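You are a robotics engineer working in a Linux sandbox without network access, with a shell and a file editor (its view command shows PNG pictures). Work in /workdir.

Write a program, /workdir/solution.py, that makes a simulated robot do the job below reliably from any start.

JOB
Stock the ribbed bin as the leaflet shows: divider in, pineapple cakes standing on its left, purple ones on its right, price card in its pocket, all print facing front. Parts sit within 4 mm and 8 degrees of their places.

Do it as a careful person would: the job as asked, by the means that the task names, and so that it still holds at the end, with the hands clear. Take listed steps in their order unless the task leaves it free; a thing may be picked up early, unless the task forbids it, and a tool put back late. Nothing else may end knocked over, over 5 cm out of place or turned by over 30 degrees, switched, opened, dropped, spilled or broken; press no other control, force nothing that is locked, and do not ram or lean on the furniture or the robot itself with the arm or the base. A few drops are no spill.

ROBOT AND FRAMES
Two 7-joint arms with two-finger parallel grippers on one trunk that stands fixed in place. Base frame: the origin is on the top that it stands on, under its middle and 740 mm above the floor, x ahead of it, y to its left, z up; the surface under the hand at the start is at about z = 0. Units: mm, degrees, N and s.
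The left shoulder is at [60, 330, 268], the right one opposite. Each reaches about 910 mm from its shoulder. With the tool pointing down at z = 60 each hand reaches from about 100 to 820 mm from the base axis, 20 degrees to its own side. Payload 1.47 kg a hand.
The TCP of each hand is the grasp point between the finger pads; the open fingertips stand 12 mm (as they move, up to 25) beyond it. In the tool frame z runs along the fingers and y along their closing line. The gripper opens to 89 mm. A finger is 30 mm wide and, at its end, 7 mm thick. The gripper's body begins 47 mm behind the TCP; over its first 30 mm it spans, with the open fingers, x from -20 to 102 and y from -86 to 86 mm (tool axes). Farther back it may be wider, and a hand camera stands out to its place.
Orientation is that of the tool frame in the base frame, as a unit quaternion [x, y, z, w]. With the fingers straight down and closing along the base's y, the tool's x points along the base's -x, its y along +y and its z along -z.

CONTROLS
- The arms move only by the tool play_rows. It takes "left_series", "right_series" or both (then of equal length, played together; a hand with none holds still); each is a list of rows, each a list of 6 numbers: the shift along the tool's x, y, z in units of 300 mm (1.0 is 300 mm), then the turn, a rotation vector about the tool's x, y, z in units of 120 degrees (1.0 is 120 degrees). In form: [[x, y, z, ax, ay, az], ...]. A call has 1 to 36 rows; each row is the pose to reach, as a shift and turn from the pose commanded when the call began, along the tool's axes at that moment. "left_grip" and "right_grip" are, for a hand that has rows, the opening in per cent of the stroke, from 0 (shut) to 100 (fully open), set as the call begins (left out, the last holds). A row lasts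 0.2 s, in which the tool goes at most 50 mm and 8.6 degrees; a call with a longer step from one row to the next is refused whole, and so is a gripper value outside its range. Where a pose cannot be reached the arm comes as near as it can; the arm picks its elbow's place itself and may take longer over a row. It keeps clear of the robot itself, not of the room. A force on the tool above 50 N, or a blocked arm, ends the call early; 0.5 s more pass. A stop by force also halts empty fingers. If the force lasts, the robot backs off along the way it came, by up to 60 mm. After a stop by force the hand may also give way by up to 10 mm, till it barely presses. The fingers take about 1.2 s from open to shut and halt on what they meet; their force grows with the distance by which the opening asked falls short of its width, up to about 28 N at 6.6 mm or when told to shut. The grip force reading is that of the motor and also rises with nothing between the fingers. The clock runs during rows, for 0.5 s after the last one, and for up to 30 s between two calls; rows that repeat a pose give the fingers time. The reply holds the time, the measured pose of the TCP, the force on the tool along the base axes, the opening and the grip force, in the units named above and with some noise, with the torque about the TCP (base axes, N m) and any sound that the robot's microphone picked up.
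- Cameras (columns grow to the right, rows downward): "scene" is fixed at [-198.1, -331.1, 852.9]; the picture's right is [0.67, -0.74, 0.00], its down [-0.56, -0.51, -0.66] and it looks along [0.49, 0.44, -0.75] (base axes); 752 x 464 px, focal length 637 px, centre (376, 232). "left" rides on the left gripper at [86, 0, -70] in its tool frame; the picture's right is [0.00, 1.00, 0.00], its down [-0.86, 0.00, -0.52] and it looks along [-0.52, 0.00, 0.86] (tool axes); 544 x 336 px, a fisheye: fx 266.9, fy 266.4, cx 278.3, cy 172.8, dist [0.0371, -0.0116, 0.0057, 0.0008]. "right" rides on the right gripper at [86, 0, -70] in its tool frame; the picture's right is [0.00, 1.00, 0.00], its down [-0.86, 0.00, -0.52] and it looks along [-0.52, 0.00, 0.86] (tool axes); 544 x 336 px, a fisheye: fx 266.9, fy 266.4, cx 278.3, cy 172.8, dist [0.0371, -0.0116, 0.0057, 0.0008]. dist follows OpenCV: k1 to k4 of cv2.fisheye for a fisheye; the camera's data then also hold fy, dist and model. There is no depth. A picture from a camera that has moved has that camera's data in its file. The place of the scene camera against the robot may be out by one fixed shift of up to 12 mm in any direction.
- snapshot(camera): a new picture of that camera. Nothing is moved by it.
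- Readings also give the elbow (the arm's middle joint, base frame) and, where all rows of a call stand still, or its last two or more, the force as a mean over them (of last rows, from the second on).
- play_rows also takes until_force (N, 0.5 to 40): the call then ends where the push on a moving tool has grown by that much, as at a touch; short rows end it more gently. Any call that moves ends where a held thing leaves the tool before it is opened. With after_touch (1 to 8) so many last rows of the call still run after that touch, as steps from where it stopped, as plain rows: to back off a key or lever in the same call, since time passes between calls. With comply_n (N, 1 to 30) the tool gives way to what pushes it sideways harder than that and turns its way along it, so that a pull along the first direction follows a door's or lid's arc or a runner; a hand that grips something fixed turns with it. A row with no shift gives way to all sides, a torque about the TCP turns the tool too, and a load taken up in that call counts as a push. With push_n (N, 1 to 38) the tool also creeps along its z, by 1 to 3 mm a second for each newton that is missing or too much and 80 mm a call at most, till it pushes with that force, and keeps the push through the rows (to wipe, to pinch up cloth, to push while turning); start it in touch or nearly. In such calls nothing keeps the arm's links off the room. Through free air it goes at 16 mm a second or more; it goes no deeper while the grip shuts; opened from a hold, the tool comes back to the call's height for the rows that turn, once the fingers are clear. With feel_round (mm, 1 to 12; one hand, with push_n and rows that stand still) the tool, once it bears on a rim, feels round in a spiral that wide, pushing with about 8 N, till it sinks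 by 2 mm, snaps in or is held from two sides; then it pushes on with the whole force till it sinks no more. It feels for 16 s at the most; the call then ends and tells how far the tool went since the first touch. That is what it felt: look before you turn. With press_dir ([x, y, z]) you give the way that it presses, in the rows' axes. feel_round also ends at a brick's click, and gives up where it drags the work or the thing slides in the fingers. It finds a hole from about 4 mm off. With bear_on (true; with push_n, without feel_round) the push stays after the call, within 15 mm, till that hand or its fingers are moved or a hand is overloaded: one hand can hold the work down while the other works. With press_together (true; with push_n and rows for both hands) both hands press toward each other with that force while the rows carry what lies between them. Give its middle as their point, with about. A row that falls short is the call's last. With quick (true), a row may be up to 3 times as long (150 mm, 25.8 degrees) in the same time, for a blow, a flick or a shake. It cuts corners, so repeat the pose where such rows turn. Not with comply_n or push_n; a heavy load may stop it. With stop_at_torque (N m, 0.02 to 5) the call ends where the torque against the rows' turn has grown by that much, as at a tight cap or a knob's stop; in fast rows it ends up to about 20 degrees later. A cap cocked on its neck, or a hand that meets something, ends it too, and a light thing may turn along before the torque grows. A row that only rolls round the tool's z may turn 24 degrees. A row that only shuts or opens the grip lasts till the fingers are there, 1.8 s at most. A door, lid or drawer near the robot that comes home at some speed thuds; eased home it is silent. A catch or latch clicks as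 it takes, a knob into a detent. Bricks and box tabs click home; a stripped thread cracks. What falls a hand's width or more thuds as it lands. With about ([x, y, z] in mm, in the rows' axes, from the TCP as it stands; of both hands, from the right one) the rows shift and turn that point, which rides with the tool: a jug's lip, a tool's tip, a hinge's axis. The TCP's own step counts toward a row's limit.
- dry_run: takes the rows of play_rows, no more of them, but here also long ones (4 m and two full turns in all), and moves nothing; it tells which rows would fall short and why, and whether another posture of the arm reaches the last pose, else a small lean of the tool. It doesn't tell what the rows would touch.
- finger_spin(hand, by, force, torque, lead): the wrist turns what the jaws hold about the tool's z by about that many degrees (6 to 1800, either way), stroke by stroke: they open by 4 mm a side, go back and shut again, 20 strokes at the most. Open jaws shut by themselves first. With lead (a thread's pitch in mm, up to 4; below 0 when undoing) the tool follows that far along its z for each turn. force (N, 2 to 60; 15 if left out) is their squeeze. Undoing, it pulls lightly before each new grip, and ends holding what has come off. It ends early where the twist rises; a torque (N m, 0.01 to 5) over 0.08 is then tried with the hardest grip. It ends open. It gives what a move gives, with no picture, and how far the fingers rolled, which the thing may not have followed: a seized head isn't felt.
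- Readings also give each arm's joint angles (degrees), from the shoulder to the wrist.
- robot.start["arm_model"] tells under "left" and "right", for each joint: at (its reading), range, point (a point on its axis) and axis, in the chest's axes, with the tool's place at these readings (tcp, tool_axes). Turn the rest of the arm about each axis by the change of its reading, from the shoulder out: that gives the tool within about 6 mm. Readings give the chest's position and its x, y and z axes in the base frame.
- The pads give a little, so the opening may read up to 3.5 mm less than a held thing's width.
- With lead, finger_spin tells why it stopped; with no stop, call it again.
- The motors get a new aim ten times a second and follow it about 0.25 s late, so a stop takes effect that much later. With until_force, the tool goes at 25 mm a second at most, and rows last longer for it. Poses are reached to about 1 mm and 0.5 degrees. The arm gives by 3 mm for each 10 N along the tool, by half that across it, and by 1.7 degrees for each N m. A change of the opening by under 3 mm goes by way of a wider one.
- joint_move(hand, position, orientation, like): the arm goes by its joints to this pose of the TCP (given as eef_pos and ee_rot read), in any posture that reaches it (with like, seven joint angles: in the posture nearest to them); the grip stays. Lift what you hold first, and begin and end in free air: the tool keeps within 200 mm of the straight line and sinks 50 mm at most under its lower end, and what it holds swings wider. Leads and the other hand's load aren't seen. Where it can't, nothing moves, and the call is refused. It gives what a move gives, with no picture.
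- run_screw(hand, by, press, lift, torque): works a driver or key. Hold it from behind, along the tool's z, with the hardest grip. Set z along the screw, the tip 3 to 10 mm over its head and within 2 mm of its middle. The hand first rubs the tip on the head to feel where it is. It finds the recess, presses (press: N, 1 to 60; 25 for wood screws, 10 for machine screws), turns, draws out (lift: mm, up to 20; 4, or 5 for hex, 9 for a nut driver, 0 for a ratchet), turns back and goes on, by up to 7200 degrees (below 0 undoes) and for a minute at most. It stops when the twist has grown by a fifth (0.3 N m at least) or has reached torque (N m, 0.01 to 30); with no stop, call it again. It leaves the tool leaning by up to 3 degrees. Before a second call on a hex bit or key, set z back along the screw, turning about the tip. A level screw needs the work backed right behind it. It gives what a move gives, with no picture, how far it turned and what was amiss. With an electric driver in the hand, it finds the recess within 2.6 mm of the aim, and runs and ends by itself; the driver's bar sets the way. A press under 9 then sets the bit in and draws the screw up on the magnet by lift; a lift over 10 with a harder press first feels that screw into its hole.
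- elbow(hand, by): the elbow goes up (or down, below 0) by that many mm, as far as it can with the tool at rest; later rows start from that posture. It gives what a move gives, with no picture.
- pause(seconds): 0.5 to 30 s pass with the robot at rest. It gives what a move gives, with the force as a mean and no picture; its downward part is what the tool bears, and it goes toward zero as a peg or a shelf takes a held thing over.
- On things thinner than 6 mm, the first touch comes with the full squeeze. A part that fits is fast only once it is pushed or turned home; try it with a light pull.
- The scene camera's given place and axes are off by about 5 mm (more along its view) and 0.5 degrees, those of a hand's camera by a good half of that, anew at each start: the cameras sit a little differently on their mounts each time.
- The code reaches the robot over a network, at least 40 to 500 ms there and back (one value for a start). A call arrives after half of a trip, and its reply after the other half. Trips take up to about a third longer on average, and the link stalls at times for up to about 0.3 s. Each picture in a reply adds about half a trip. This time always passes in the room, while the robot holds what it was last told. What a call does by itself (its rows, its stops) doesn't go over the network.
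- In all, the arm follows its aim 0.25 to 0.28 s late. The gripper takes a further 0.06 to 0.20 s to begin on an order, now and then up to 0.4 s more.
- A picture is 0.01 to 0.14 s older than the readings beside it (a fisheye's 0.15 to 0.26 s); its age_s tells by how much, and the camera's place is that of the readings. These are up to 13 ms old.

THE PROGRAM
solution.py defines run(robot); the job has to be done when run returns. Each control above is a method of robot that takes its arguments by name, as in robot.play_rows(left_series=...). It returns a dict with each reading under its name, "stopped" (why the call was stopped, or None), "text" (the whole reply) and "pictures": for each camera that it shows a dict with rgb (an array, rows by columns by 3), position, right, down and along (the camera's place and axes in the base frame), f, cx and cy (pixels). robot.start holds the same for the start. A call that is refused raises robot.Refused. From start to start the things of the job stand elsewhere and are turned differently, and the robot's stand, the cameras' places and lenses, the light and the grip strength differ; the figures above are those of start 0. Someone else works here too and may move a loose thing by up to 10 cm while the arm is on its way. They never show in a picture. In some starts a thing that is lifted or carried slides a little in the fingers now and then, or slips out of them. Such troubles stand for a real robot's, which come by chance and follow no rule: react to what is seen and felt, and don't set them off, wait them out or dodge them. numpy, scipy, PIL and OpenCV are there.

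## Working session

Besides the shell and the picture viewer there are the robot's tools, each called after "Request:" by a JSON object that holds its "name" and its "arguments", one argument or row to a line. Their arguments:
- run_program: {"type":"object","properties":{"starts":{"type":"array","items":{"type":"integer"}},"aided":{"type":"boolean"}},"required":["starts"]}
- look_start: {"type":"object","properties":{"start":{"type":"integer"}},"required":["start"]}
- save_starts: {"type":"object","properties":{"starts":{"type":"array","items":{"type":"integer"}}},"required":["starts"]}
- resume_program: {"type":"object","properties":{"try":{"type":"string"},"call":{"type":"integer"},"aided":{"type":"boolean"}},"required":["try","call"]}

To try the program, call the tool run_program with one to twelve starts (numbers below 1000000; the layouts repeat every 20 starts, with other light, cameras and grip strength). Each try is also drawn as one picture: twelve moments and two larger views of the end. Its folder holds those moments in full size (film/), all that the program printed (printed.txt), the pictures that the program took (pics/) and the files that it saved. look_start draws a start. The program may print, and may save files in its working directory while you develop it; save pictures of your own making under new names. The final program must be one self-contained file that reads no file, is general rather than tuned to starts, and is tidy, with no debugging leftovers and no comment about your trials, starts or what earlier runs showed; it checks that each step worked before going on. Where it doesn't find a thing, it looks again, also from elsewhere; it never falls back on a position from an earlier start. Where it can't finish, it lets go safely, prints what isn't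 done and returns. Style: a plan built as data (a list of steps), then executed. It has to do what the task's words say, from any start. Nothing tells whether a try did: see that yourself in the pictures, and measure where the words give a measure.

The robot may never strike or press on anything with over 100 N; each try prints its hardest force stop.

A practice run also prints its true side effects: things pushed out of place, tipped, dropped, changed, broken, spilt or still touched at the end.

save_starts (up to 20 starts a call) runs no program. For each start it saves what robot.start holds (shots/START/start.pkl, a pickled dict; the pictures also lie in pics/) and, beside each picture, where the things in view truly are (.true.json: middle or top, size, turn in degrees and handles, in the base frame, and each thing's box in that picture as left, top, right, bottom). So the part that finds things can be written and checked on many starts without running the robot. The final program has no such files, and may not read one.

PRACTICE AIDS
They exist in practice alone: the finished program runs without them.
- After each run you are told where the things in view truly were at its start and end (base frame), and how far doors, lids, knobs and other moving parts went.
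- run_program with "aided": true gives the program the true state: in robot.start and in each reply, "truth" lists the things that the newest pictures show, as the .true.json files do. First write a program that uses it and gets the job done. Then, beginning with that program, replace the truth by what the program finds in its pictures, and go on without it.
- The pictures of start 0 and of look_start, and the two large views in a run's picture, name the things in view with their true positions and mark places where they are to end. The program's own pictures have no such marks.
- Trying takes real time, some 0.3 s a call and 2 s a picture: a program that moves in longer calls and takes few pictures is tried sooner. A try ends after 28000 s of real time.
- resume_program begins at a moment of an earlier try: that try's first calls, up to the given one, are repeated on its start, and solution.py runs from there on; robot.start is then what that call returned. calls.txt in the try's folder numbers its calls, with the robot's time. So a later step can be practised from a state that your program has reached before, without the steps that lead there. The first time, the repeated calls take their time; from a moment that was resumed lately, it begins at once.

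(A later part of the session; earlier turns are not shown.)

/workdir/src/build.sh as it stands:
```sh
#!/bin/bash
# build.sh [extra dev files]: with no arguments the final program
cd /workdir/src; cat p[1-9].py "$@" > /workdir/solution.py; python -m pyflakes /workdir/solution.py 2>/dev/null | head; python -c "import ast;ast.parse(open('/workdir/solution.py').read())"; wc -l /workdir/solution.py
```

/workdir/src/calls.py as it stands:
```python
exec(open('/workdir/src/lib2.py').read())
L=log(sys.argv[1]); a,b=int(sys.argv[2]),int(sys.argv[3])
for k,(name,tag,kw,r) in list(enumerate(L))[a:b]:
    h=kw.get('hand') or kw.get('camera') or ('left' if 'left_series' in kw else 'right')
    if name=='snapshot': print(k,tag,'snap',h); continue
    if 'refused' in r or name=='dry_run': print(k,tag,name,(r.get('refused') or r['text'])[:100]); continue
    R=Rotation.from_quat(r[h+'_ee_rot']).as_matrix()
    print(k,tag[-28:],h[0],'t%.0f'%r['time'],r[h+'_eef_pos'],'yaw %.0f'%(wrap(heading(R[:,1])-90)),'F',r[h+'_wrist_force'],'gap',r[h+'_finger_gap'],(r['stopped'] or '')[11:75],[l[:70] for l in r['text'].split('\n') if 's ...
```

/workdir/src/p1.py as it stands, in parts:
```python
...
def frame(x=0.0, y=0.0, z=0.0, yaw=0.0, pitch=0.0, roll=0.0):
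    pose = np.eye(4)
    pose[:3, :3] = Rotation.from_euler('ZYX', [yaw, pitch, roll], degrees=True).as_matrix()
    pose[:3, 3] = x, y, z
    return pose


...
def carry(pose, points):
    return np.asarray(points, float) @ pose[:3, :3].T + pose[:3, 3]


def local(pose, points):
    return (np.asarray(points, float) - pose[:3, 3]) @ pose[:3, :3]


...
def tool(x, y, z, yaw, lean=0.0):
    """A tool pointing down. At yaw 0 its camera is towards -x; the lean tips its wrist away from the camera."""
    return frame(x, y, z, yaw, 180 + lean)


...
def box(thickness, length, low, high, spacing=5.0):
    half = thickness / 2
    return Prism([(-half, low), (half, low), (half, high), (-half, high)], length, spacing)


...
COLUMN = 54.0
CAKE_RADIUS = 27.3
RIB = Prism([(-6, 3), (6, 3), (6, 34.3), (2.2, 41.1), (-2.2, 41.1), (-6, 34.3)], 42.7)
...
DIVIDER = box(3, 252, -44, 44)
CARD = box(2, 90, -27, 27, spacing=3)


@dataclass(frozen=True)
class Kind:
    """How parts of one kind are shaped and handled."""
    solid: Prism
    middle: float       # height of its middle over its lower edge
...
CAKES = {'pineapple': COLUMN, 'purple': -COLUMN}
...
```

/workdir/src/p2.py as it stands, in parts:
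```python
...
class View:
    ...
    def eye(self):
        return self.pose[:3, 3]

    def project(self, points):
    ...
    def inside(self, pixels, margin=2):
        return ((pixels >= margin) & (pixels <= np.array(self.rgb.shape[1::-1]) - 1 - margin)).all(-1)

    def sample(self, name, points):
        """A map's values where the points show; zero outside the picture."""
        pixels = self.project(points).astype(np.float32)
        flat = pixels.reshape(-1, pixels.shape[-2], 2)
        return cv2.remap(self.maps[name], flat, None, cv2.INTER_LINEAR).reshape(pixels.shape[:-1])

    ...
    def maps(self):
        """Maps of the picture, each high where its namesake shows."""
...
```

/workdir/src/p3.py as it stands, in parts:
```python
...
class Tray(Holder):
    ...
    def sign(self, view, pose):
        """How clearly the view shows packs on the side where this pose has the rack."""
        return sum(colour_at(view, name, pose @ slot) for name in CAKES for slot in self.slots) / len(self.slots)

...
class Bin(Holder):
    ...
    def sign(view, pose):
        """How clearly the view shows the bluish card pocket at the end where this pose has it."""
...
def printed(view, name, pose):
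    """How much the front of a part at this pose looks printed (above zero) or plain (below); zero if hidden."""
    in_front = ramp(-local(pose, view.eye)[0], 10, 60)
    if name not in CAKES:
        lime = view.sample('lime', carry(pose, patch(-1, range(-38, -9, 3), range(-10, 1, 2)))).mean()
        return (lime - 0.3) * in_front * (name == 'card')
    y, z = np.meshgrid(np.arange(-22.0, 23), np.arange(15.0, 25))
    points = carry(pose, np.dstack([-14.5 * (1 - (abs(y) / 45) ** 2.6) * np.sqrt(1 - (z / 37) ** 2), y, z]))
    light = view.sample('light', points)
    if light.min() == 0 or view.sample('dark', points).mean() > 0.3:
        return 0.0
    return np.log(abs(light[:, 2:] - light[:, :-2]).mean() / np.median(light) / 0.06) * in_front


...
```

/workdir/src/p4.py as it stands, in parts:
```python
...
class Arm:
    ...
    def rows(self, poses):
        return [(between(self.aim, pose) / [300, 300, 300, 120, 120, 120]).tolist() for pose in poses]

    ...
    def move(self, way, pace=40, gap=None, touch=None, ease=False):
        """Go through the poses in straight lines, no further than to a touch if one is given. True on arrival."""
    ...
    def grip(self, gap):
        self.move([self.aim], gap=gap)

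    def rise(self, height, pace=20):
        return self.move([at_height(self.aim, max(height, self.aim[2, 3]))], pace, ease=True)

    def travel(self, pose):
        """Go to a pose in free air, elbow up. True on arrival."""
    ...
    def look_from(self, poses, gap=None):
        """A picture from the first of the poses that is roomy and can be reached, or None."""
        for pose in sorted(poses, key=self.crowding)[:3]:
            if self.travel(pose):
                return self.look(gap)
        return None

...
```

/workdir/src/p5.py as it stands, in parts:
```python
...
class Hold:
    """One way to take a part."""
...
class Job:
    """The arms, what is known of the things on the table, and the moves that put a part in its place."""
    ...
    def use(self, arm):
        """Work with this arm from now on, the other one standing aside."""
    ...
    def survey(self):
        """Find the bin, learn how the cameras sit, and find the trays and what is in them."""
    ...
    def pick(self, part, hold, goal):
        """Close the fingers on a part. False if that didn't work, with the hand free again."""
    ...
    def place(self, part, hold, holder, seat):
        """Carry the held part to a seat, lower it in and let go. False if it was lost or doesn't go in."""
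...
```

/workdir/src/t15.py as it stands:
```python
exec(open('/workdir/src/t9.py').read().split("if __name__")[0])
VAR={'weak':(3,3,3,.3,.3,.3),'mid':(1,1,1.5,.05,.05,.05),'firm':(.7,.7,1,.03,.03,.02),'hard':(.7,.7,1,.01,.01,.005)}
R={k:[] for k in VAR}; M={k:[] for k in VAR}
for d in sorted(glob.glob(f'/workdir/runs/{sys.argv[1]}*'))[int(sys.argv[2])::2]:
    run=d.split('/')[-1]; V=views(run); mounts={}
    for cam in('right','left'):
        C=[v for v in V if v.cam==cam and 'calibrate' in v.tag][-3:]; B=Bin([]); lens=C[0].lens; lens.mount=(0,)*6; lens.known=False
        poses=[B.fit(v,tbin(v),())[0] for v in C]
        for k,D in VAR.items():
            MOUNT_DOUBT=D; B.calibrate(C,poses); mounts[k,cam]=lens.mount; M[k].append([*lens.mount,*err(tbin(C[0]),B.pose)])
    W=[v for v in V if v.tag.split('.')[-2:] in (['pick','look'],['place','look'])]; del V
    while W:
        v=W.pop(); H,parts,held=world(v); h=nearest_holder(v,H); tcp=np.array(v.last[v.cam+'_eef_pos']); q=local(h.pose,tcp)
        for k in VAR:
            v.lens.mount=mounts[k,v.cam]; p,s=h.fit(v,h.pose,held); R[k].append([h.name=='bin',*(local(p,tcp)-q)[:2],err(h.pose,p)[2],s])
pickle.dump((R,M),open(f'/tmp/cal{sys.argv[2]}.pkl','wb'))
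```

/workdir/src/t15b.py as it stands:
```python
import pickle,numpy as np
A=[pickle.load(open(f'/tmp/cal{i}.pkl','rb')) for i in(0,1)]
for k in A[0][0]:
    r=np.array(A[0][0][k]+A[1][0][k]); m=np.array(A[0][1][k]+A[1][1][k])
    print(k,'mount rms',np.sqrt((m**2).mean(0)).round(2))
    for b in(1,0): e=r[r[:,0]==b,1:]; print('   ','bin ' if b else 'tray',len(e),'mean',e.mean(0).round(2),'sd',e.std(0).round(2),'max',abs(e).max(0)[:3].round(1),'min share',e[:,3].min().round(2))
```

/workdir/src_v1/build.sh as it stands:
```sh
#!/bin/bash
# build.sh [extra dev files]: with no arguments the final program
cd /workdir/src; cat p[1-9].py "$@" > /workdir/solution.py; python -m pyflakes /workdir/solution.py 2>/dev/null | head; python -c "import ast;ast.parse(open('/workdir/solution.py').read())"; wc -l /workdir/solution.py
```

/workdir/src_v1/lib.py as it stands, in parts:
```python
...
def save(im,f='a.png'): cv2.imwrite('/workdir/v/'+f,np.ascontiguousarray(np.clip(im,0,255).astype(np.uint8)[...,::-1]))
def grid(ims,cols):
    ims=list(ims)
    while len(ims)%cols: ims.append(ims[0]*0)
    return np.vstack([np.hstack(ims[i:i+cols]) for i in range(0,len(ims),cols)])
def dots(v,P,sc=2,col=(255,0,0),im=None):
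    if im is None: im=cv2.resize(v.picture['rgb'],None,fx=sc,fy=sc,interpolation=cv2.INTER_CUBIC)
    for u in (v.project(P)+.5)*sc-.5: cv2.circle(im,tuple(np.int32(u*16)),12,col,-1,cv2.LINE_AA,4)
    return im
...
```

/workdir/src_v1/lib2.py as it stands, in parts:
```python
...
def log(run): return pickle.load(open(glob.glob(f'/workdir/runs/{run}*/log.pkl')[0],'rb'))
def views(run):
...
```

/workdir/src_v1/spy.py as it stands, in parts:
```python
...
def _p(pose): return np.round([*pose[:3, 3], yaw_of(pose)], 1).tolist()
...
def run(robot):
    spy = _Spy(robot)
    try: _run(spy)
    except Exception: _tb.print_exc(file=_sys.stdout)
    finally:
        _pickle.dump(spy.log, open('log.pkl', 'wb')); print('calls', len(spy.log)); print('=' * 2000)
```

```bash
cd /workdir/src; sed -i "s/MOUNT_DOUBT=D; B.calibrate/MOUNT_DOUBT=D; lens.mount=(0,)*6; B.calibrate/; s/^VAR=.*/VAR={'weak':(3,3,3,.3,.3,.3),'mid':(2,2,3,.15,.15,.15),'firm':(1,1,1.5,.07,.07,.07),'hard':(1,1,1.5,.03,.03,.02)}/" t15.py; export OMP_NUM_THREADS=1; time (timeout 500 python t15.py 018 0 & timeout 500 python t15.py 018 1; wait); python t15b.py
```

```text
weak mount rms [1.81 2.02 3.5  0.15 0.16 0.19 0.5  0.42 0.32]
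    bin  126 mean [0.3  0.18 0.06 0.71] sd [0.47 0.54 0.39 0.12] max [1.7 1.9 0.9] min share 0.41
    tray 124 mean [0.1  0.14 0.04 0.78] sd [0.65 0.61 0.28 0.09] max [1.5 1.6 0.6] min share 0.5
mid mount rms [1.84 2.02 3.5  0.13 0.12 0.07 0.53 0.43 0.29]
    bin  126 mean [ 0.28  0.18 -0.02  0.71] sd [0.46 0.55 0.36 0.12] max [1.6 1.9 0.9] min share 0.4
    tray 124 mean [ 0.08  0.15 -0.04  0.78] sd [0.63 0.61 0.26 0.09] max [1.5 1.6 0.7] min share 0.5
firm mount rms [1.86 2.02 3.49 0.09 0.09 0.03 0.54 0.45 0.29]
    bin  126 mean [ 0.27  0.18 -0.05  0.71] sd [0.46 0.55 0.37 0.12] max [1.5 1.9 0.9] min share 0.41
    tray 124 mean [ 0.08  0.15 -0.07  0.77] sd [0.62 0.6  0.26 0.09] max [1.6 1.6 0.7] min share 0.5
hard mount rms [2.04 2.21 3.49 0.03 0.03 0.   0.55 0.46 0.29]
    bin  126 mean [ 0.27  0.16 -0.06  0.7 ] sd [0.46 0.57 0.38 0.12] max [1.5 1.9 1. ] min share 0.41
    tray 124 mean [ 0.08  0.15 -0.08  0.77] sd [0.62 0.6  0.27 0.09] max [1.6 1.6 0.7] min share 0.5
real	0m30.559s
user	0m59.019s
sys	0m1.039s
```

```bash
cd /workdir/src; sed -i 's/^MOUNT_DOUBT = .*/MOUNT_DOUBT = (2, 2, 3, 0.15, 0.15, 0.15)/' p2.py; cat > ev4.py <<'EOF'
exec(open('/workdir/src/lib2.py').read())
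for d in sorted(glob.glob(f'/workdir/runs/{sys.argv[1]}*')):
    L=log(d.split('/')[-1]); last={}; out=[]; n=0
    for k,(name,tag,kw,r) in enumerate(L):
        if tag.endswith('pick.grip.move') : n+=1
        if name!='snapshot': continue
        for t in r.get('truth',[]):
            if t['name'][-4:] in(' bin','tray','flet'):
                p=np.array([*t['centre'][:2],t['yaw']]); q=last.setdefault(t['name'],p)
                if abs(p-q).max()>1: out.append('#%d n%d %s %s'%(k,n,t['name'][:5],(p-q).astype(int).tolist())); last[t['name']]=p
    print(d[-8:],'; '.join(out))
EOF
python ev4.py 018; python calls.py 018_start402 203 210;  python calls.py 018_start401 114 119; cat > t16.py <<'EOF'
exec(open('/workdir/src/lib2.py').read())
V=[v for v in views('018_start402') if v.k>206][:2]
print([t for t in V[0].truth if t['centre'][0]>500 and 'pack' in t['name']])
save(grid([cv2.resize(v.picture['rgb'],None,fx=1.4,fy=1.4) for v in V],2))
EOF
python t16.py
```

```text
start400 #256 n12 ribbe [2, -1, 1]
start401 #286 n14 blue  [-1, 2, 1]
start402 
start403 #68 n1 ribbe [2, -1, 0]
start404 
start405 
start406 
start407 #273 n14 blue  [-1, 2, 0]
start408 #88 n3 ribbe [3, 1, -1]; #241 n12 ribbe [2, 0, 0]
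start409 #319 n14 blue  [0, 2, 0]
203 g.pick.move r t318 [472.4, -244.6, 115.1] yaw -89 F [-0.8, -0.1, 0.5] gap 34.1  
204 g.pick.move r t320 [472.6, -244.6, 75.1] yaw -89 F [-0.7, 0.0, 0.7] gap 34.1  
205 g.pick.grip.move r t321 [472.5, -244.6, 75.0] yaw -89 F [-0.3, 0.5, 0.1] gap 30.1  
206 place.rise.move r t324 [472.3, -244.5, 196.8] yaw -89 F [0.7, 0.6, -0.7] gap 0.3 row 10 (right hand): the held thing left the tool; the commanded 
207 recount.rise.move r t326 [472.2, -244.5, 196.8] yaw -89 F [0.1, -0.4, -0.1] gap 0.3  
208 count.study.look_from.travel r t327 [318.0, -246.7, 200.2] yaw -89 F [-0.3, 0.4, 0.9] gap 0.3  
209 nt.study.look_from.look.move r t330 [318.6, -247.8, 199.7] yaw -89 F [-0.3, 0.6, -0.1] gap 87.5  
114 g.pick.move l t163 [332.1, 405.0, 114.2] yaw 87 F [0.2, -1.1, 0.1] gap 33.8  
115 g.pick.move l t165 [332.5, 405.4, 74.8] yaw 87 F [1.1, 0.0, -0.1] gap 33.8  
116 g.pick.grip.move l t166 [332.5, 405.4, 74.8] yaw 87 F [-1.0, -0.2, 1.0] gap 29.7  
117 place.rise.move l t168 [333.1, 404.8, 196.7] yaw 87 F [0.3, 0.4, 0.1] gap 0.1 row 10 (left hand): the held thing left the tool; the commanded  
118 recount.rise.move l t170 [333.0, 404.9, 196.5] yaw 87 F [0.1, 0.4, -0.1] gap 0.1  
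[{'name': 'purple yam cake pack', 'centre': [523.0, -256.0, 40.0], 'size': [96.0, 74.0, 30.0], 'yaw': -71.0, 'tilt': 53, 'foot_top_z': [-8.0, 89.0]}]
```

View /workdir/v/a.png

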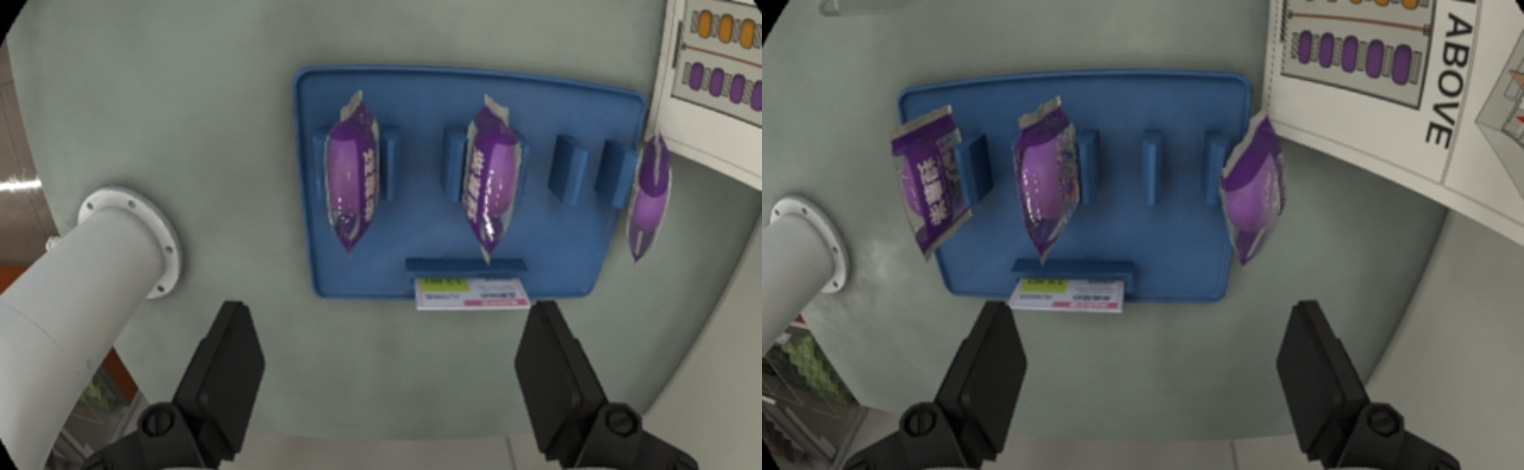

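```bash
cd /workdir; ls runs/015_start0/pics | grep png | tr '\n' ' '; cat runs/015_start0/printed.txt | cut -c1-200 | head -20; cd src; cat > t17.py <<'EOF'
import cv2,glob,numpy as np
F=sorted(f for f in glob.glob('/workdir/runs/015_start0/pics/*.png') if 'scene' not in f)
ims=[]
for f in F[-12:]:
    im=cv2.resize(cv2.imread(f),(408,252)); cv2.putText(im,f.split('/')[-1],(3,12),0,.45,(0,0,255)); ims.append(im)
while len(ims)%4: ims.append(ims[0]*0)
cv2.imwrite('/workdir/v/a.png',np.vstack([np.hstack(ims[i:i+4]) for i in range(0,len(ims),4)]))
EOF
python t17.py
```

```text
000_left.png 000_right.png 000_scene.png 008_right.png 013_right.png 016_left.png 019_right.png 022_left.png 025_right.png 028_left.png 031_right.png 034_left.png 037_right.png 040_left.png 054_right.png 059_right.png 062_left.png 065_right.png 068_left.png 071_right.png 074_left.png 077_right.png 080_left.png 083_right.png 086_left.png 100_right.png 105_right.png 107_left.png 110_right.png 113_left.png 116_right.png 119_left.png 122_right.png 124_left.png 128_right.png 130_left.png ========================================================================================================================================================================================================
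```

View /workdir/v/a.png

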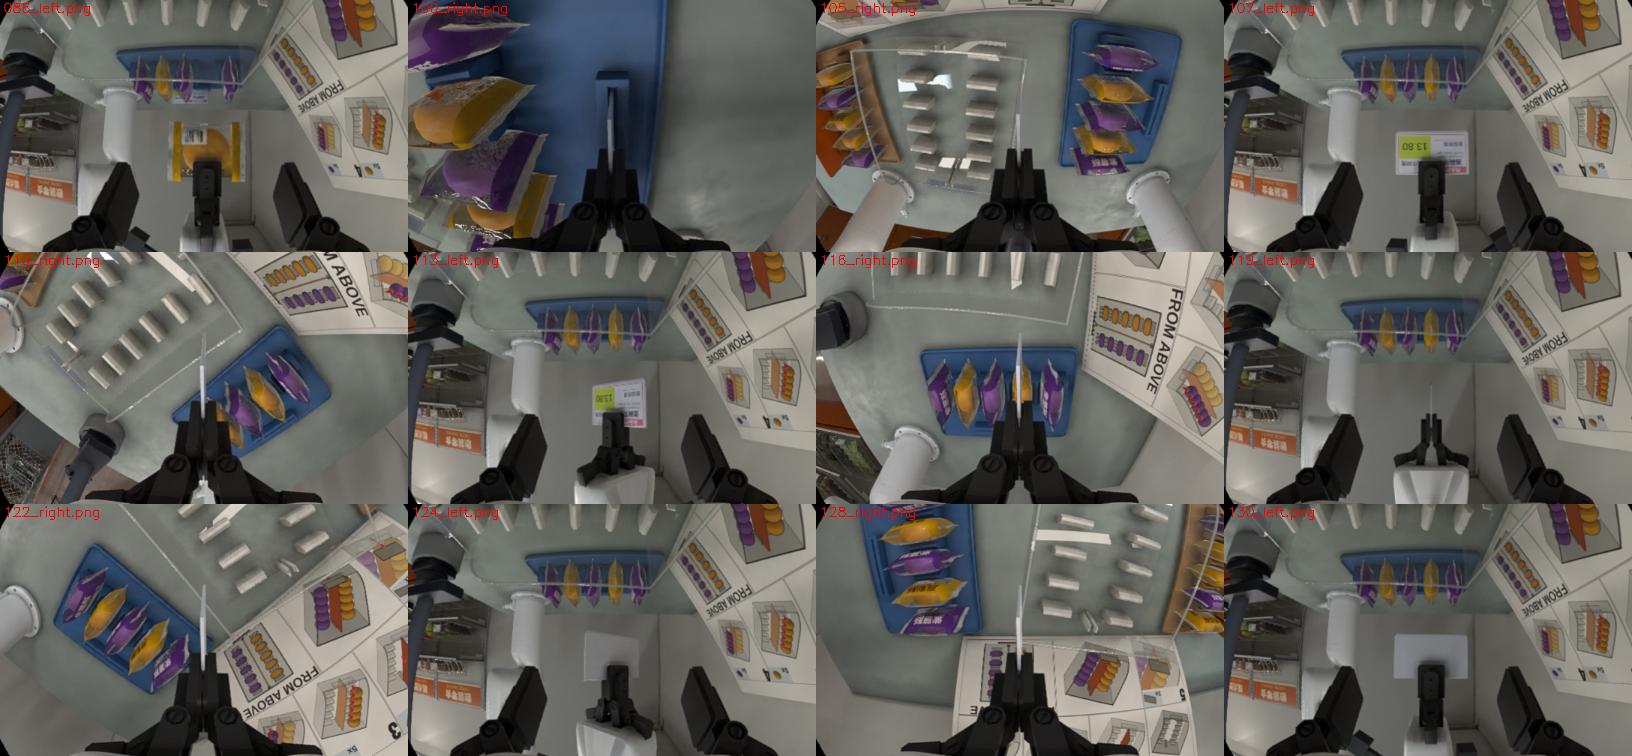

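```bash
cd /workdir/src; sed -i "s/print('=' \* 2000)/print('=' * 2600)/" spy.py; cat > x1.py <<'EOF'


def run(robot):
    job = Job(robot); job.survey(); R, L = job.arms; job.use(R)
    packs = sorted([p for p in job.trays[0].parts if p.name in CAKES], key=lambda p: p.seat[0, 3])[1:]
    spots = [(330, -350), (450, -350), (330, -470), (450, -470)]
    for p, (x, y), pitch in zip(packs, spots, (50, 50, -50, -50)):
        hold = Hold(R, -90, 0, 0)
        print(p.name, _p(p.pose), job.pick(p, hold, p.pose)); p.holder = None
        R.rise(200); R.travel(hold.tool(p, frame(x, y, 170)))
        R.move([hold.tool(p, frame(x, y, 120, 0, pitch)), hold.tool(p, frame(x, y, 45, 0, pitch))], pace=20, touch=5)
        R.grip(50); R.move([R.aim @ frame(z=-60)], pace=20); R.rise(200)
    for x, y in spots:
        for yaw, lean, z, back in ((180, 30, 110, 110), (90, 30, 110, 110), (-90, 0, 150, 0), (180, 0, 150, 0)):
            R.look_from([tool(x, y, z, yaw, lean) @ frame(x=-back * 0.7)], gap=88)
    # hand-over reach
    R.travel(tool(400, -250, 330, 180))
    for cam in (1, -1):
        centre = frame(400, 0, 330, 90) @ frame(pitch=45)      # pack: x towards the left hand's palm
        centre = frame(400, 0, 330) @ frame(roll=45) @ frame(yaw=90)
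        A = np.eye(4); A[:3, 2] = (-1, 0, 0); A[:3, 0] = (0, -cam, 0); A[:3, 1] = np.cross(A[:3, 2], A[:3, 0]); A[:3, 3] = (9, -27 * cam, 0)
        A = centre @ A
        print('A', cam, A[:3, 3].round(), A[:3, 2].round(2), A[:3, 0].round(2), L.travel(A), L.reply['left_joint angles'])
        L.grip(74)
        for off, lean in ((15, 0), (15, -10), (15, -20), (10, -30), (15, -45), (15, -90)):
            B = centre @ tool(0, off * cam, 30 * (lean > -80), -90 * cam, lean)
            ok = R.travel(B @ frame(z=-90)); R.grip(55)
            print('  B', off, lean, B[:3, 2].round(2), B[:3, 0].round(2), ok, R.reply['right_joint angles'], robot.dry_run(right_series=R.rows([B @ frame(z=-d) for d in (60, 40, 30, 20, 10, 0)]))['text'][:230] if ok else '')
        R.travel(tool(400, -250, 330, 180))
EOF
./build.sh x1.py spy.py
```

```text
1125 /workdir/solution.py
```

Request:
{"name": "run_program", "arguments": {
  "starts": [0],
  "aided": true
}}

```text
start 0: the program ran to its end; ended at 345 s after 193 calls; force stops 0; side effects: none; picture: runs/019_start0/film.png
truly, at the start (base frame, mm): ribbed cake bin middle [260.0, 111.0, 53.0], turned -99.0 degrees; bin divider middle [285.0, 426.0, 52.0], turned -90.0 degrees; sleeved price card middle [285.0, -245.0, 37.0], turned -180.0 degrees; purple yam cake pack middle [197.0, 325.0, 45.0], turned -90.0 degrees; pineapple cake pack middle [241.0, 325.0, 45.0], turned -90.0 degrees; pineapple cake pack middle [285.0, 325.0, 45.0], turned 90.0 degrees; purple yam cake pack middle [329.0, 325.0, 45.0], turned -90.0 degrees; pineapple cake pack middle [373.0, 325.0, 45.0], turned -90.0 degrees; purple yam cake pack middle [197.0, -145.0, 45.0], turned 90.0 degrees; pineapple cake pack middle [241.0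, -145.0, 45.0], turned -90.0 degrees; purple yam cake pack middle [285.0, -145.0, 45.0], turned -90.0 degrees; pineapple cake pack middle [329.0, -145.0, 45.0], turned -90.0 degrees; purple yam cake pack middle [373.0, -145.0, 45.0], turned -90.0 degrees; cake display leaflet middle [526.0, 90.0, 133.0], turned -90.0 degrees; blue cake tray middle [285.0, -180.0, 23.0], turned -90.0 degrees
truly, at the end (base frame, mm): 
================================================================================================================================================================================================================================================================================================================================================================================================================================================================================================================================================================================================================================================================================================================================================================================================================================================================================================================================================================================================================================================================================================================================================================================================================================================================================================================================================================================================================================================================================================================================================================================================================================================================================================================================================================================================================================================================================================================================================================================================================================================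===================================================================================================================================================================================================================================================================================================================================================================================================================================================================================================================================================
```

```bash
cd /workdir/src; grep -v '^====' ../runs/019_start0/printed.txt | cut -c1-330 | tail -32; cat > t18.py <<'EOF'
exec(open('/workdir/src/lib2.py').read())
V=[v for v in views('019_start0') if v.tag in('look_from.look',)]
print(len(V),[t for t in V[-1].truth if 'pack' in t['name'] and t['centre'][2]<30])
save(grid([cv2.resize(v.picture['rgb'],None,fx=1.4,fy=1.4,interpolation=cv2.INTER_CUBIC) for v in V[::4]],2))
EOF
python t18.py
```

```text
purple [285.0, -145.1, 45.0, 0.3] True
   #76 move t=141 at [464.1, -348.8, 159.1] STOP stopped in row 8 (right hand): the arm was blocked (hand on something  []
   #78 move t=144 at [461.2, -348.6, 162.0] STOP stopped in row 2 (right hand): the arm was blocked (hand on something  []
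    pick pineapple [328.7, -145.3, 45.0, 0.2] right -90 0 -> True gap 29.9 t=158
pineapple [329.1, -145.0, 45.0, 0.2] True
   #90 move t=168 at [310.6, -470.7, 149.5] STOP  ['right hand out of reach, approached as far as the arm can: row 8 (row 8: joint 4 at its end (1 is at the shoulder); shor']
    pick purple [372.9, -145.5, 45.0, 0.2] right -90 0 -> True gap 30.1 t=187
purple [372.7, -145.2, 45.0, 0.2] True
   #108 look_from.travel REFUSED it found no way there; nothing moved
   #109 look_from.travel.can_reach right hand would fall short: row 5, 6 (row 5: joint 4 at its end (1 is at the shoulder); short by 16.0 mm and 7.0 degrees; no clear posture reaches the last pose from here; it does with the 
   #131 look_from.travel REFUSED it found no way there; nothing moved
   #132 look_from.travel.can_reach right hand would fall short: row 6 (row 6: the arm would meet the robot's body; short by 22.0 mm and 3.0 degrees; another posture of the arm reaches the last pose)
A 1 [427.   6. 336.] [-0.   -0.71 -0.71] [ 1. -0. -0.] True [46.1, -15.0, -17.0, 126.8, 44.8, 52.3, 5.4]
  B 15 0 [ 0.    0.71 -0.71] [-1.  0. -0.] True [51.5, -33.0, -26.1, 127.2, 28.5, 63.8, -162.0] every row is in reach
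  B 15 -10 [ 0.17  0.7  -0.7 ] [-0.98  0.12 -0.12] True [41.8, -40.7, -14.2, 136.8, 29.1, 53.3, -159.1] every row is in reach
  B 15 -20 [ 0.34  0.66 -0.66] [-0.94  0.24 -0.24] True [44.4, -49.5, -10.2, 146.3, 20.5, 40.6, -147.7] every row is in reach
  B 10 -30 [ 0.5   0.61 -0.61] [-0.87  0.35 -0.35] True [59.4, -57.3, -17.6, 153.9, -15.9, 30.3, -115.1] every row is in reach
  B 15 -45 [ 0.71  0.5  -0.5 ] [-0.71  0.5  -0.5 ] True [47.6, -60.4, -1.1, 162.0, -29.9, 21.5, -91.9] every row is in reach
  B 15 -90 [ 1. -0.  0.] [ 0.    0.71 -0.71] True [14.6, -46.8, 66.3, 150.8, -66.3, 50.8, -8.9] every row is in reach
A -1 [373.   6. 336.] [-0.   -0.71 -0.71] [-1.  0.  0.] True [63.7, -27.6, -27.0, 136.9, 33.7, 44.2, -163.5]
  B 15 0 [-0.    0.71 -0.71] [ 1. -0. -0.] True [41.9, -24.9, -21.7, 122.0, 35.5, 67.4, 10.8] every row is in reach
  B 15 -10 [-0.17  0.7  -0.7 ] [ 0.98  0.12 -0.12] True [44.3, -13.4, -28.8, 110.3, 39.7, 81.8, 5.7] every row is in reach
   #184 travel t=336 at [432.2, -80.2, 413.2] STOP stopped (right hand): the arm was blocked (forearm on something outsid []
  B 15 -20 [-0.34  0.66 -0.66] [ 0.94  0.24 -0.24] False [31.5, -9.2, -18.1, 106.4, 41.8, 87.1, 4.4] 
   #186 travel t=338 at [431.2, -80.7, 413.1] STOP stopped (right hand): the arm was blocked (forearm on something outsid []
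  B 10 -30 [-0.5   0.61 -0.61] [ 0.87  0.35 -0.35] False [31.5, -9.2, -18.1, 106.4, 41.7, 87.3, 4.7] 
   #188 travel t=340 at [430.7, -80.6, 412.7] STOP stopped (right hand): the arm was blocked (forearm on something outsid []
  B 15 -45 [-0.71  0.5  -0.5 ] [ 0.71  0.5  -0.5 ] False [31.5, -9.2, -18.1, 106.4, 41.6, 87.4, 5.0] 
   #190 travel REFUSED it found no way there; nothing moved
   #191 travel.can_reach right hand would fall short: row 4, 5, 6 (row 4: the arm is stretched; short by 6.0 mm and 1.0 degrees; no clear posture reaches the last pose from here)
  B 15 -90 [-1.  0.  0.] [-0.    0.71 -0.71] False [31.5, -9.2, -18.1, 106.4, 41.6, 87.4, 5.0] 
calls 194
16 []
```

View /workdir/v/a.png

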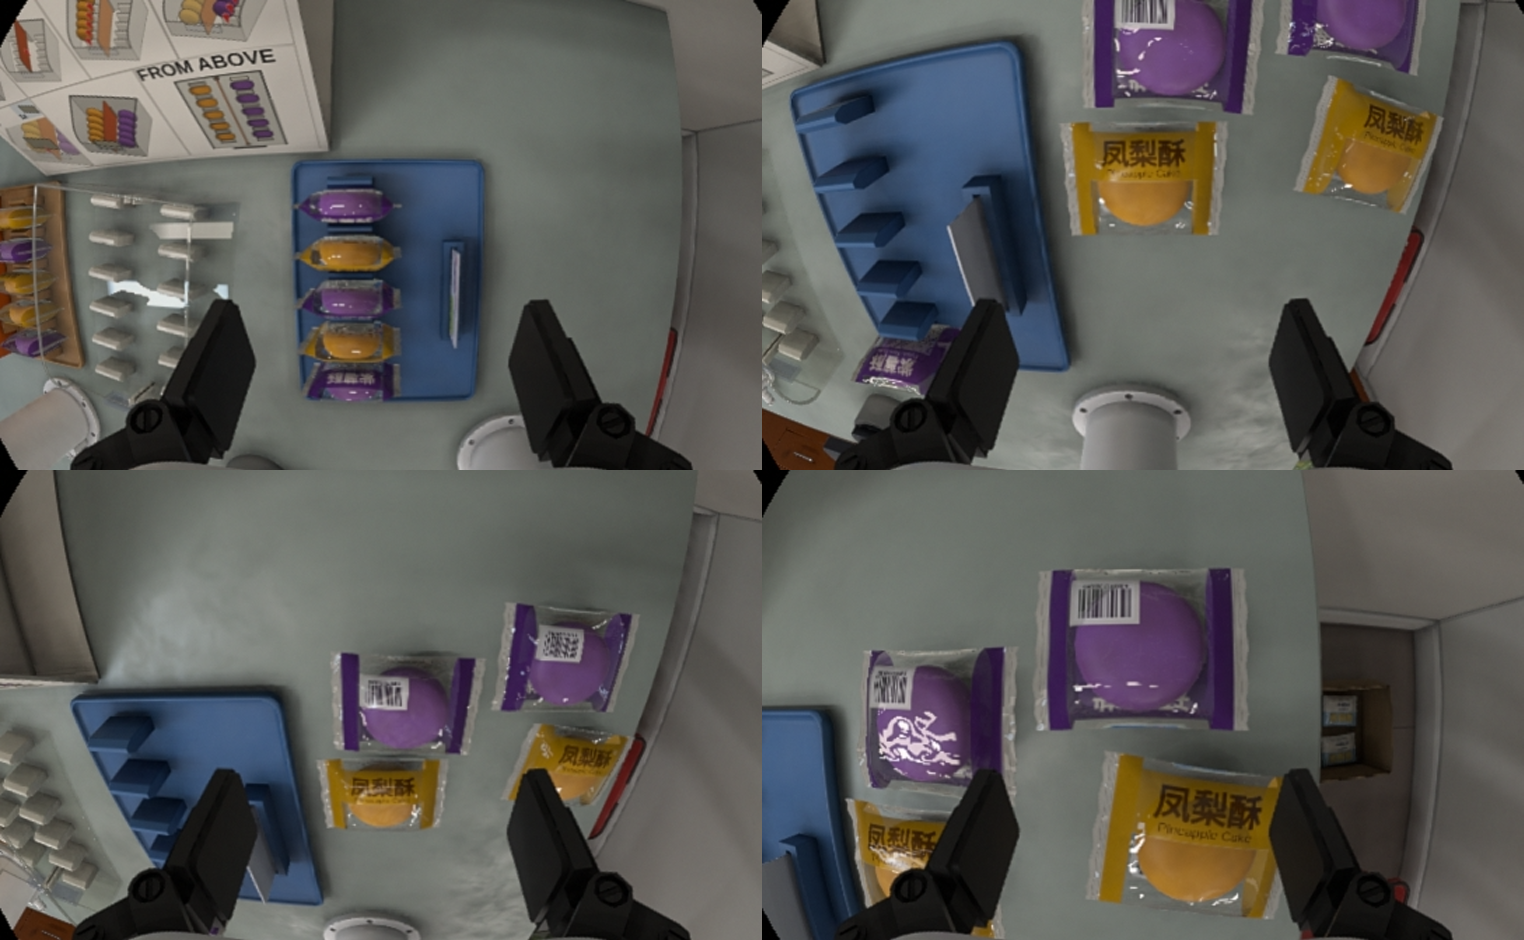

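```bash
cd /workdir/src; cat > t19.py <<'EOF'
exec(open('/workdir/src/lib2.py').read())
L=log('019_start0')
for k in (76,184): r=L[k][3]; print(k,r['stopped'][:300],r['right_elbow'],r['right_wrist_force'],r['left_elbow'])
print([t for t in L[0][3]['truth'] if 'leaflet' in t['name']])
EOF
python t19.py; ls ../runs/019_start0/film
```

```text
76 stopped in row 8 (right hand): the arm was blocked (hand on something outside); the commanded pose is now the measured one [219.1, -321.6, 523.4] [0.1, -0.1, -1.9] [-2.0, 273.0, 551.1]
184 stopped (right hand): the arm was blocked (forearm on something outside); the commanded pose is now the measured one [70.7, -342.8, 565.6] [-0.1, -0.3, 0.1] [39.5, 424.6, 549.0]
[{'name': 'cake display leaflet', 'centre': [526.0, 90.0, 133.0], 'size': [420.0, 193.0, 265.0], 'yaw': -90.0, 'tilt': 0, 'foot_top_z': [0.0, 265.0]}]
00_0s.png
01_23s.png
02_46s.png
03_64s.png
04_81s.png
05_110s.png
06_135s.png
07_169s.png
08_201s.png
09_243s.png
10_309s.png
11_345s.png
```

View /workdir/runs/019_start0/film.png

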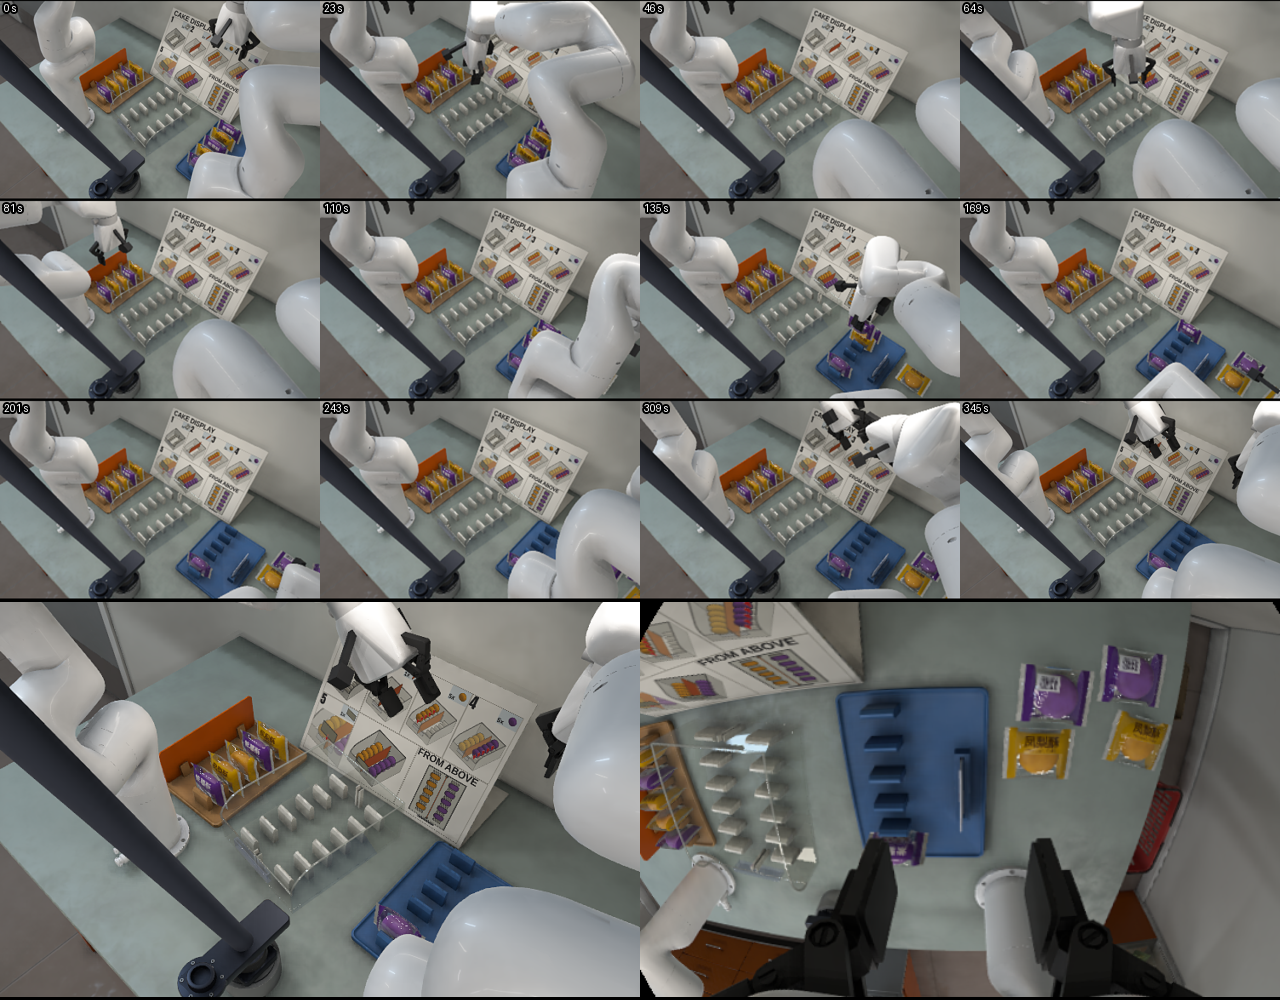

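```bash
cd /workdir/src; mv p5.py p6.py; mv p4.py p5.py; python - <<'EOF'
def sub(f,a,b):
    s=open(f).read(); assert s.count(a)==1,(f,a,s.count(a)); open(f,'w').write(s.replace(a,b))
sub('p1.py',"""CARD = box(2, 90, -27, 27, spacing=3)
""",'''CARD = box(2, 90, -27, 27, spacing=3)


def bulge(y, z):
    """Half the thickness of a pack at a point of its face."""
    return 14.5 * (1 - (abs(y) / 45) ** 2.6).clip(0) * np.sqrt((1 - (z / 37) ** 2).clip(0))
''')
sub('p3.py',"np.dstack([-14.5 * (1 - (abs(y) / 45) ** 2.6) * np.sqrt(1 - (z / 37) ** 2), y, z])","np.dstack([-bulge(y, z), y, z])")
EOF
cat > p4.py <<'EOF'


# ---------------------------------------------------------------- finding a fallen pack

def skin():
    """Patches of a pack's film: their middles, their areas as outward vectors, and which are printed or labelled."""
    dy, dz = 7.0, 7.4
    side, y, z = (grid.ravel() for grid in np.meshgrid([-1, 1], np.arange(-5.5, 6) * dy, np.arange(-4.5, 5) * dz))
    areas = np.stack([side * dy * dz, (bulge(y - dy / 2, z) - bulge(y + dy / 2, z)) * dz,
                      (bulge(y, z - dz / 2) - bulge(y, z + dz / 2)) * dy], 1)
    label = (side > 0) & (abs(y - 17.5) < 14) & (abs(z + 18.5) < 11)
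    return np.stack([side * bulge(y, z), y, z], 1), areas, (abs(y) > 33) | (z > 0), label


class Sighting:
    """What some views show of a pack that isn't in any known place."""

    points, areas, printed, label = skin()

    def __init__(self, views, name, others):
        """others are the (solid, pose) of the parts that account for some of the colour, or may hide the pack."""
        self.views, self.random = views, np.random.default_rng(0)
        for view in views:
            colour = cv2.morphologyEx(view.maps[name], cv2.MORPH_CLOSE, np.ones((5, 5)))
            evidence = 2 * colour - 1 + (1 - colour) * view.maps['dark']
            for solid, pose, same in others:
                outline = cv2.convexHull(np.int32(view.project(carry(pose, solid.corners * 1.05))))
                covered = cv2.fillConvexPoly(np.zeros(colour.shape, np.uint8), outline, 1) > 0
                evidence[covered] = 0 if same else evidence[covered].clip(0)
            view.maps['evidence'] = cv2.GaussianBlur(evidence, (0, 0), 1.5)

    def score(self, poses):
        """For each pose, the area of the pack's colour that the views bear out less the area that they deny."""
        turns, middles = poses[:, :3, :3].astype(np.float32), poses[:, None, :3, 3].astype(np.float32)
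        points = self.points.astype(np.float32) @ turns.transpose(0, 2, 1) + middles
        total = 200 * points[..., 2].min(1).clip(max=0)
        for view in self.views:
            sight = (view.eye.astype(np.float32) - middles) @ turns
            sight = sight[:, 0] / np.linalg.norm(sight, axis=2)
            ray, start = sight / CAKE_SIZE, self.points / CAKE_SIZE
            over_cake = (start ** 2).sum(1) - (ray @ start.T) ** 2 / (ray ** 2).sum(1, keepdims=True) < 1
            coloured = (self.printed | over_cake) & ~self.label
            total = total + ((sight @ self.areas.T).clip(0) * coloured * view.sample('evidence', points)).sum(1) / len(self.views)
        return total

    def scatter(self, poses, count, shift, turn):
        """For each pose, that many poses round it, itself first."""
        noise = self.random.normal(size=(len(poses), count, 6)) * np.repeat([shift, np.radians(turn)], 3)
        noise[:, 0] = 0
        steps = np.tile(np.eye(4), (len(poses), count, 1, 1))
        steps[..., :3, :3] = Rotation.from_rotvec(noise[..., 3:].reshape(-1, 3)).as_matrix().reshape(-1, count, 3, 3)
        steps[..., :3, 3] = noise[..., :3]
        return poses[:, None] @ steps

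    def climb(self, poses, shifts):
        """The poses, each improved by trying ever smaller steps, best first."""
        for shift in shifts:
            trials = self.scatter(poses, 24, shift, 2 * shift)
            scores = self.score(trials.reshape(-1, 4, 4)).reshape(len(poses), -1)
            poses = trials[np.arange(len(poses)), scores.argmax(1)]
        return poses[np.argsort(-scores.max(1))]

    def middles(self, spot, reach):
        """The places within reach of the spot where all views show the most of the colour."""
        steps = np.arange(-reach, reach + 1, 8)
        grid = np.stack(np.meshgrid(spot[0] + steps, spot[1] + steps, np.arange(15, 110, 8)), -1).reshape(-1, len(steps), 3)
        for view in self.views:
            view.maps['blob'] = cv2.blur(view.maps['evidence'], (25, 25))
        score = sum(view.sample('blob', grid) for view in self.views)
        return grid.reshape(-1, 3)[np.argsort(-score.ravel())[:150]]

    def find(self, spot, reach):
        """The likeliest pose of the pack near the spot, and its score."""
        poses = self.scatter(np.array([frame(*middle) for middle in self.middles(spot, reach)]), 14, 0, 120).reshape(-1, 4, 4)
        poses = self.climb(poses[np.argsort(-self.score(poses))[:30]], np.geomspace(7, 3, 6))
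        turns = [frame(yaw=yaw, roll=roll) for yaw in (0, 180) for roll in (0, 90, 180, 270)]
        poses = self.climb((poses[:3, None] @ turns).reshape(-1, 4, 4), np.geomspace(4, 1.5, 6))
        poses = self.climb(poses[:6], np.geomspace(2, 0.4, 12))
        return poses[0], self.score(poses[:1])[0]
EOF
sed -i 's/^CAKE_RADIUS = 27.3/CAKE_RADIUS = 27.3\nCAKE_SIZE = np.array([13, CAKE_RADIUS, CAKE_RADIUS])/' p1.py
cat >> lib2.py <<'EOF'
def tilt(P): return np.degrees(np.arccos(np.clip(P[2,2],-1,1)))
def outline(v,P,sc=1,im=None,col=(255,0,0)):
    y=np.linspace(-48,48,25); z=np.linspace(-37,37,20)
    im=dots(v,carry(P,[(0,a,-37) for a in y]+[(0,s*48,b) for b in z for s in(1,-1)]),sc,col,im)
    return dots(v,carry(P,[(0,a,37) for a in y]),sc,(0,255,0),im)
def rectify(v,P,side):
    y,z=np.meshgrid(np.arange(-55,55,.5),np.arange(45,-45,-.5)); px=v.project(carry(P,np.dstack([side*bulge(y,z),y,z]))).astype(np.float32)
    return cv2.remap(v.picture['rgb'],px,None,cv2.INTER_LINEAR), cv2.remap(v.maps['evidence'],px,None,cv2.INTER_LINEAR)
EOF
cat > t20.py <<'EOF'
exec(open('/workdir/src/lib2.py').read())
A=views('019_start0'); V=[v for v in A if v.tag=='look_from.look']; T={}
for v in V:
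    for t in v.truth:
        if 'pack' in t['name'] and t['centre'][2]<30: T[tuple(np.round(np.array(t['centre'][:2])/30))]=t
ims=[]
for t in T.values():
    c=np.array(t['centre']); W=sorted([v for v in V if v.inside(v.project(c[None]),50).all() and v.sample('dark',c[None,None])<.5],key=lambda v:np.linalg.norm(v.eye-c))[:4]
    n=[k for k in CAKES if k in t['name']][0]; t0=time.time(); S=Sighting(W,n,[]); P,s=S.find(c,24)
    print(t['name'][:6],c,t['yaw'],t['tilt'],'->',P[:3,3].round(1),'n',P[:3,0].round(2),'top',P[:3,2].round(2),round(s),S.score(np.array([P@frame(yaw=a,roll=b) for a,b in((180,0),(0,180),(180,180),(0,90))])).round(),'%.1fs'%(time.time()-t0))
    for v in W[:2]:
        a,b=rectify(v,P,np.sign(local(P,v.eye)[0])); ims+= [a,np.dstack([b*127+128]*3)]
save(grid(ims,8))
EOF
python t20.py
```

```text
Traceback (most recent call last):
  File "/workdir/src/t20.py", line 13, in <module>
    save(grid(ims,8))
         ~~~~^^^^^^^
  File "<string>", line 11, in grid
ValueError: need at least one array to concatenate
```

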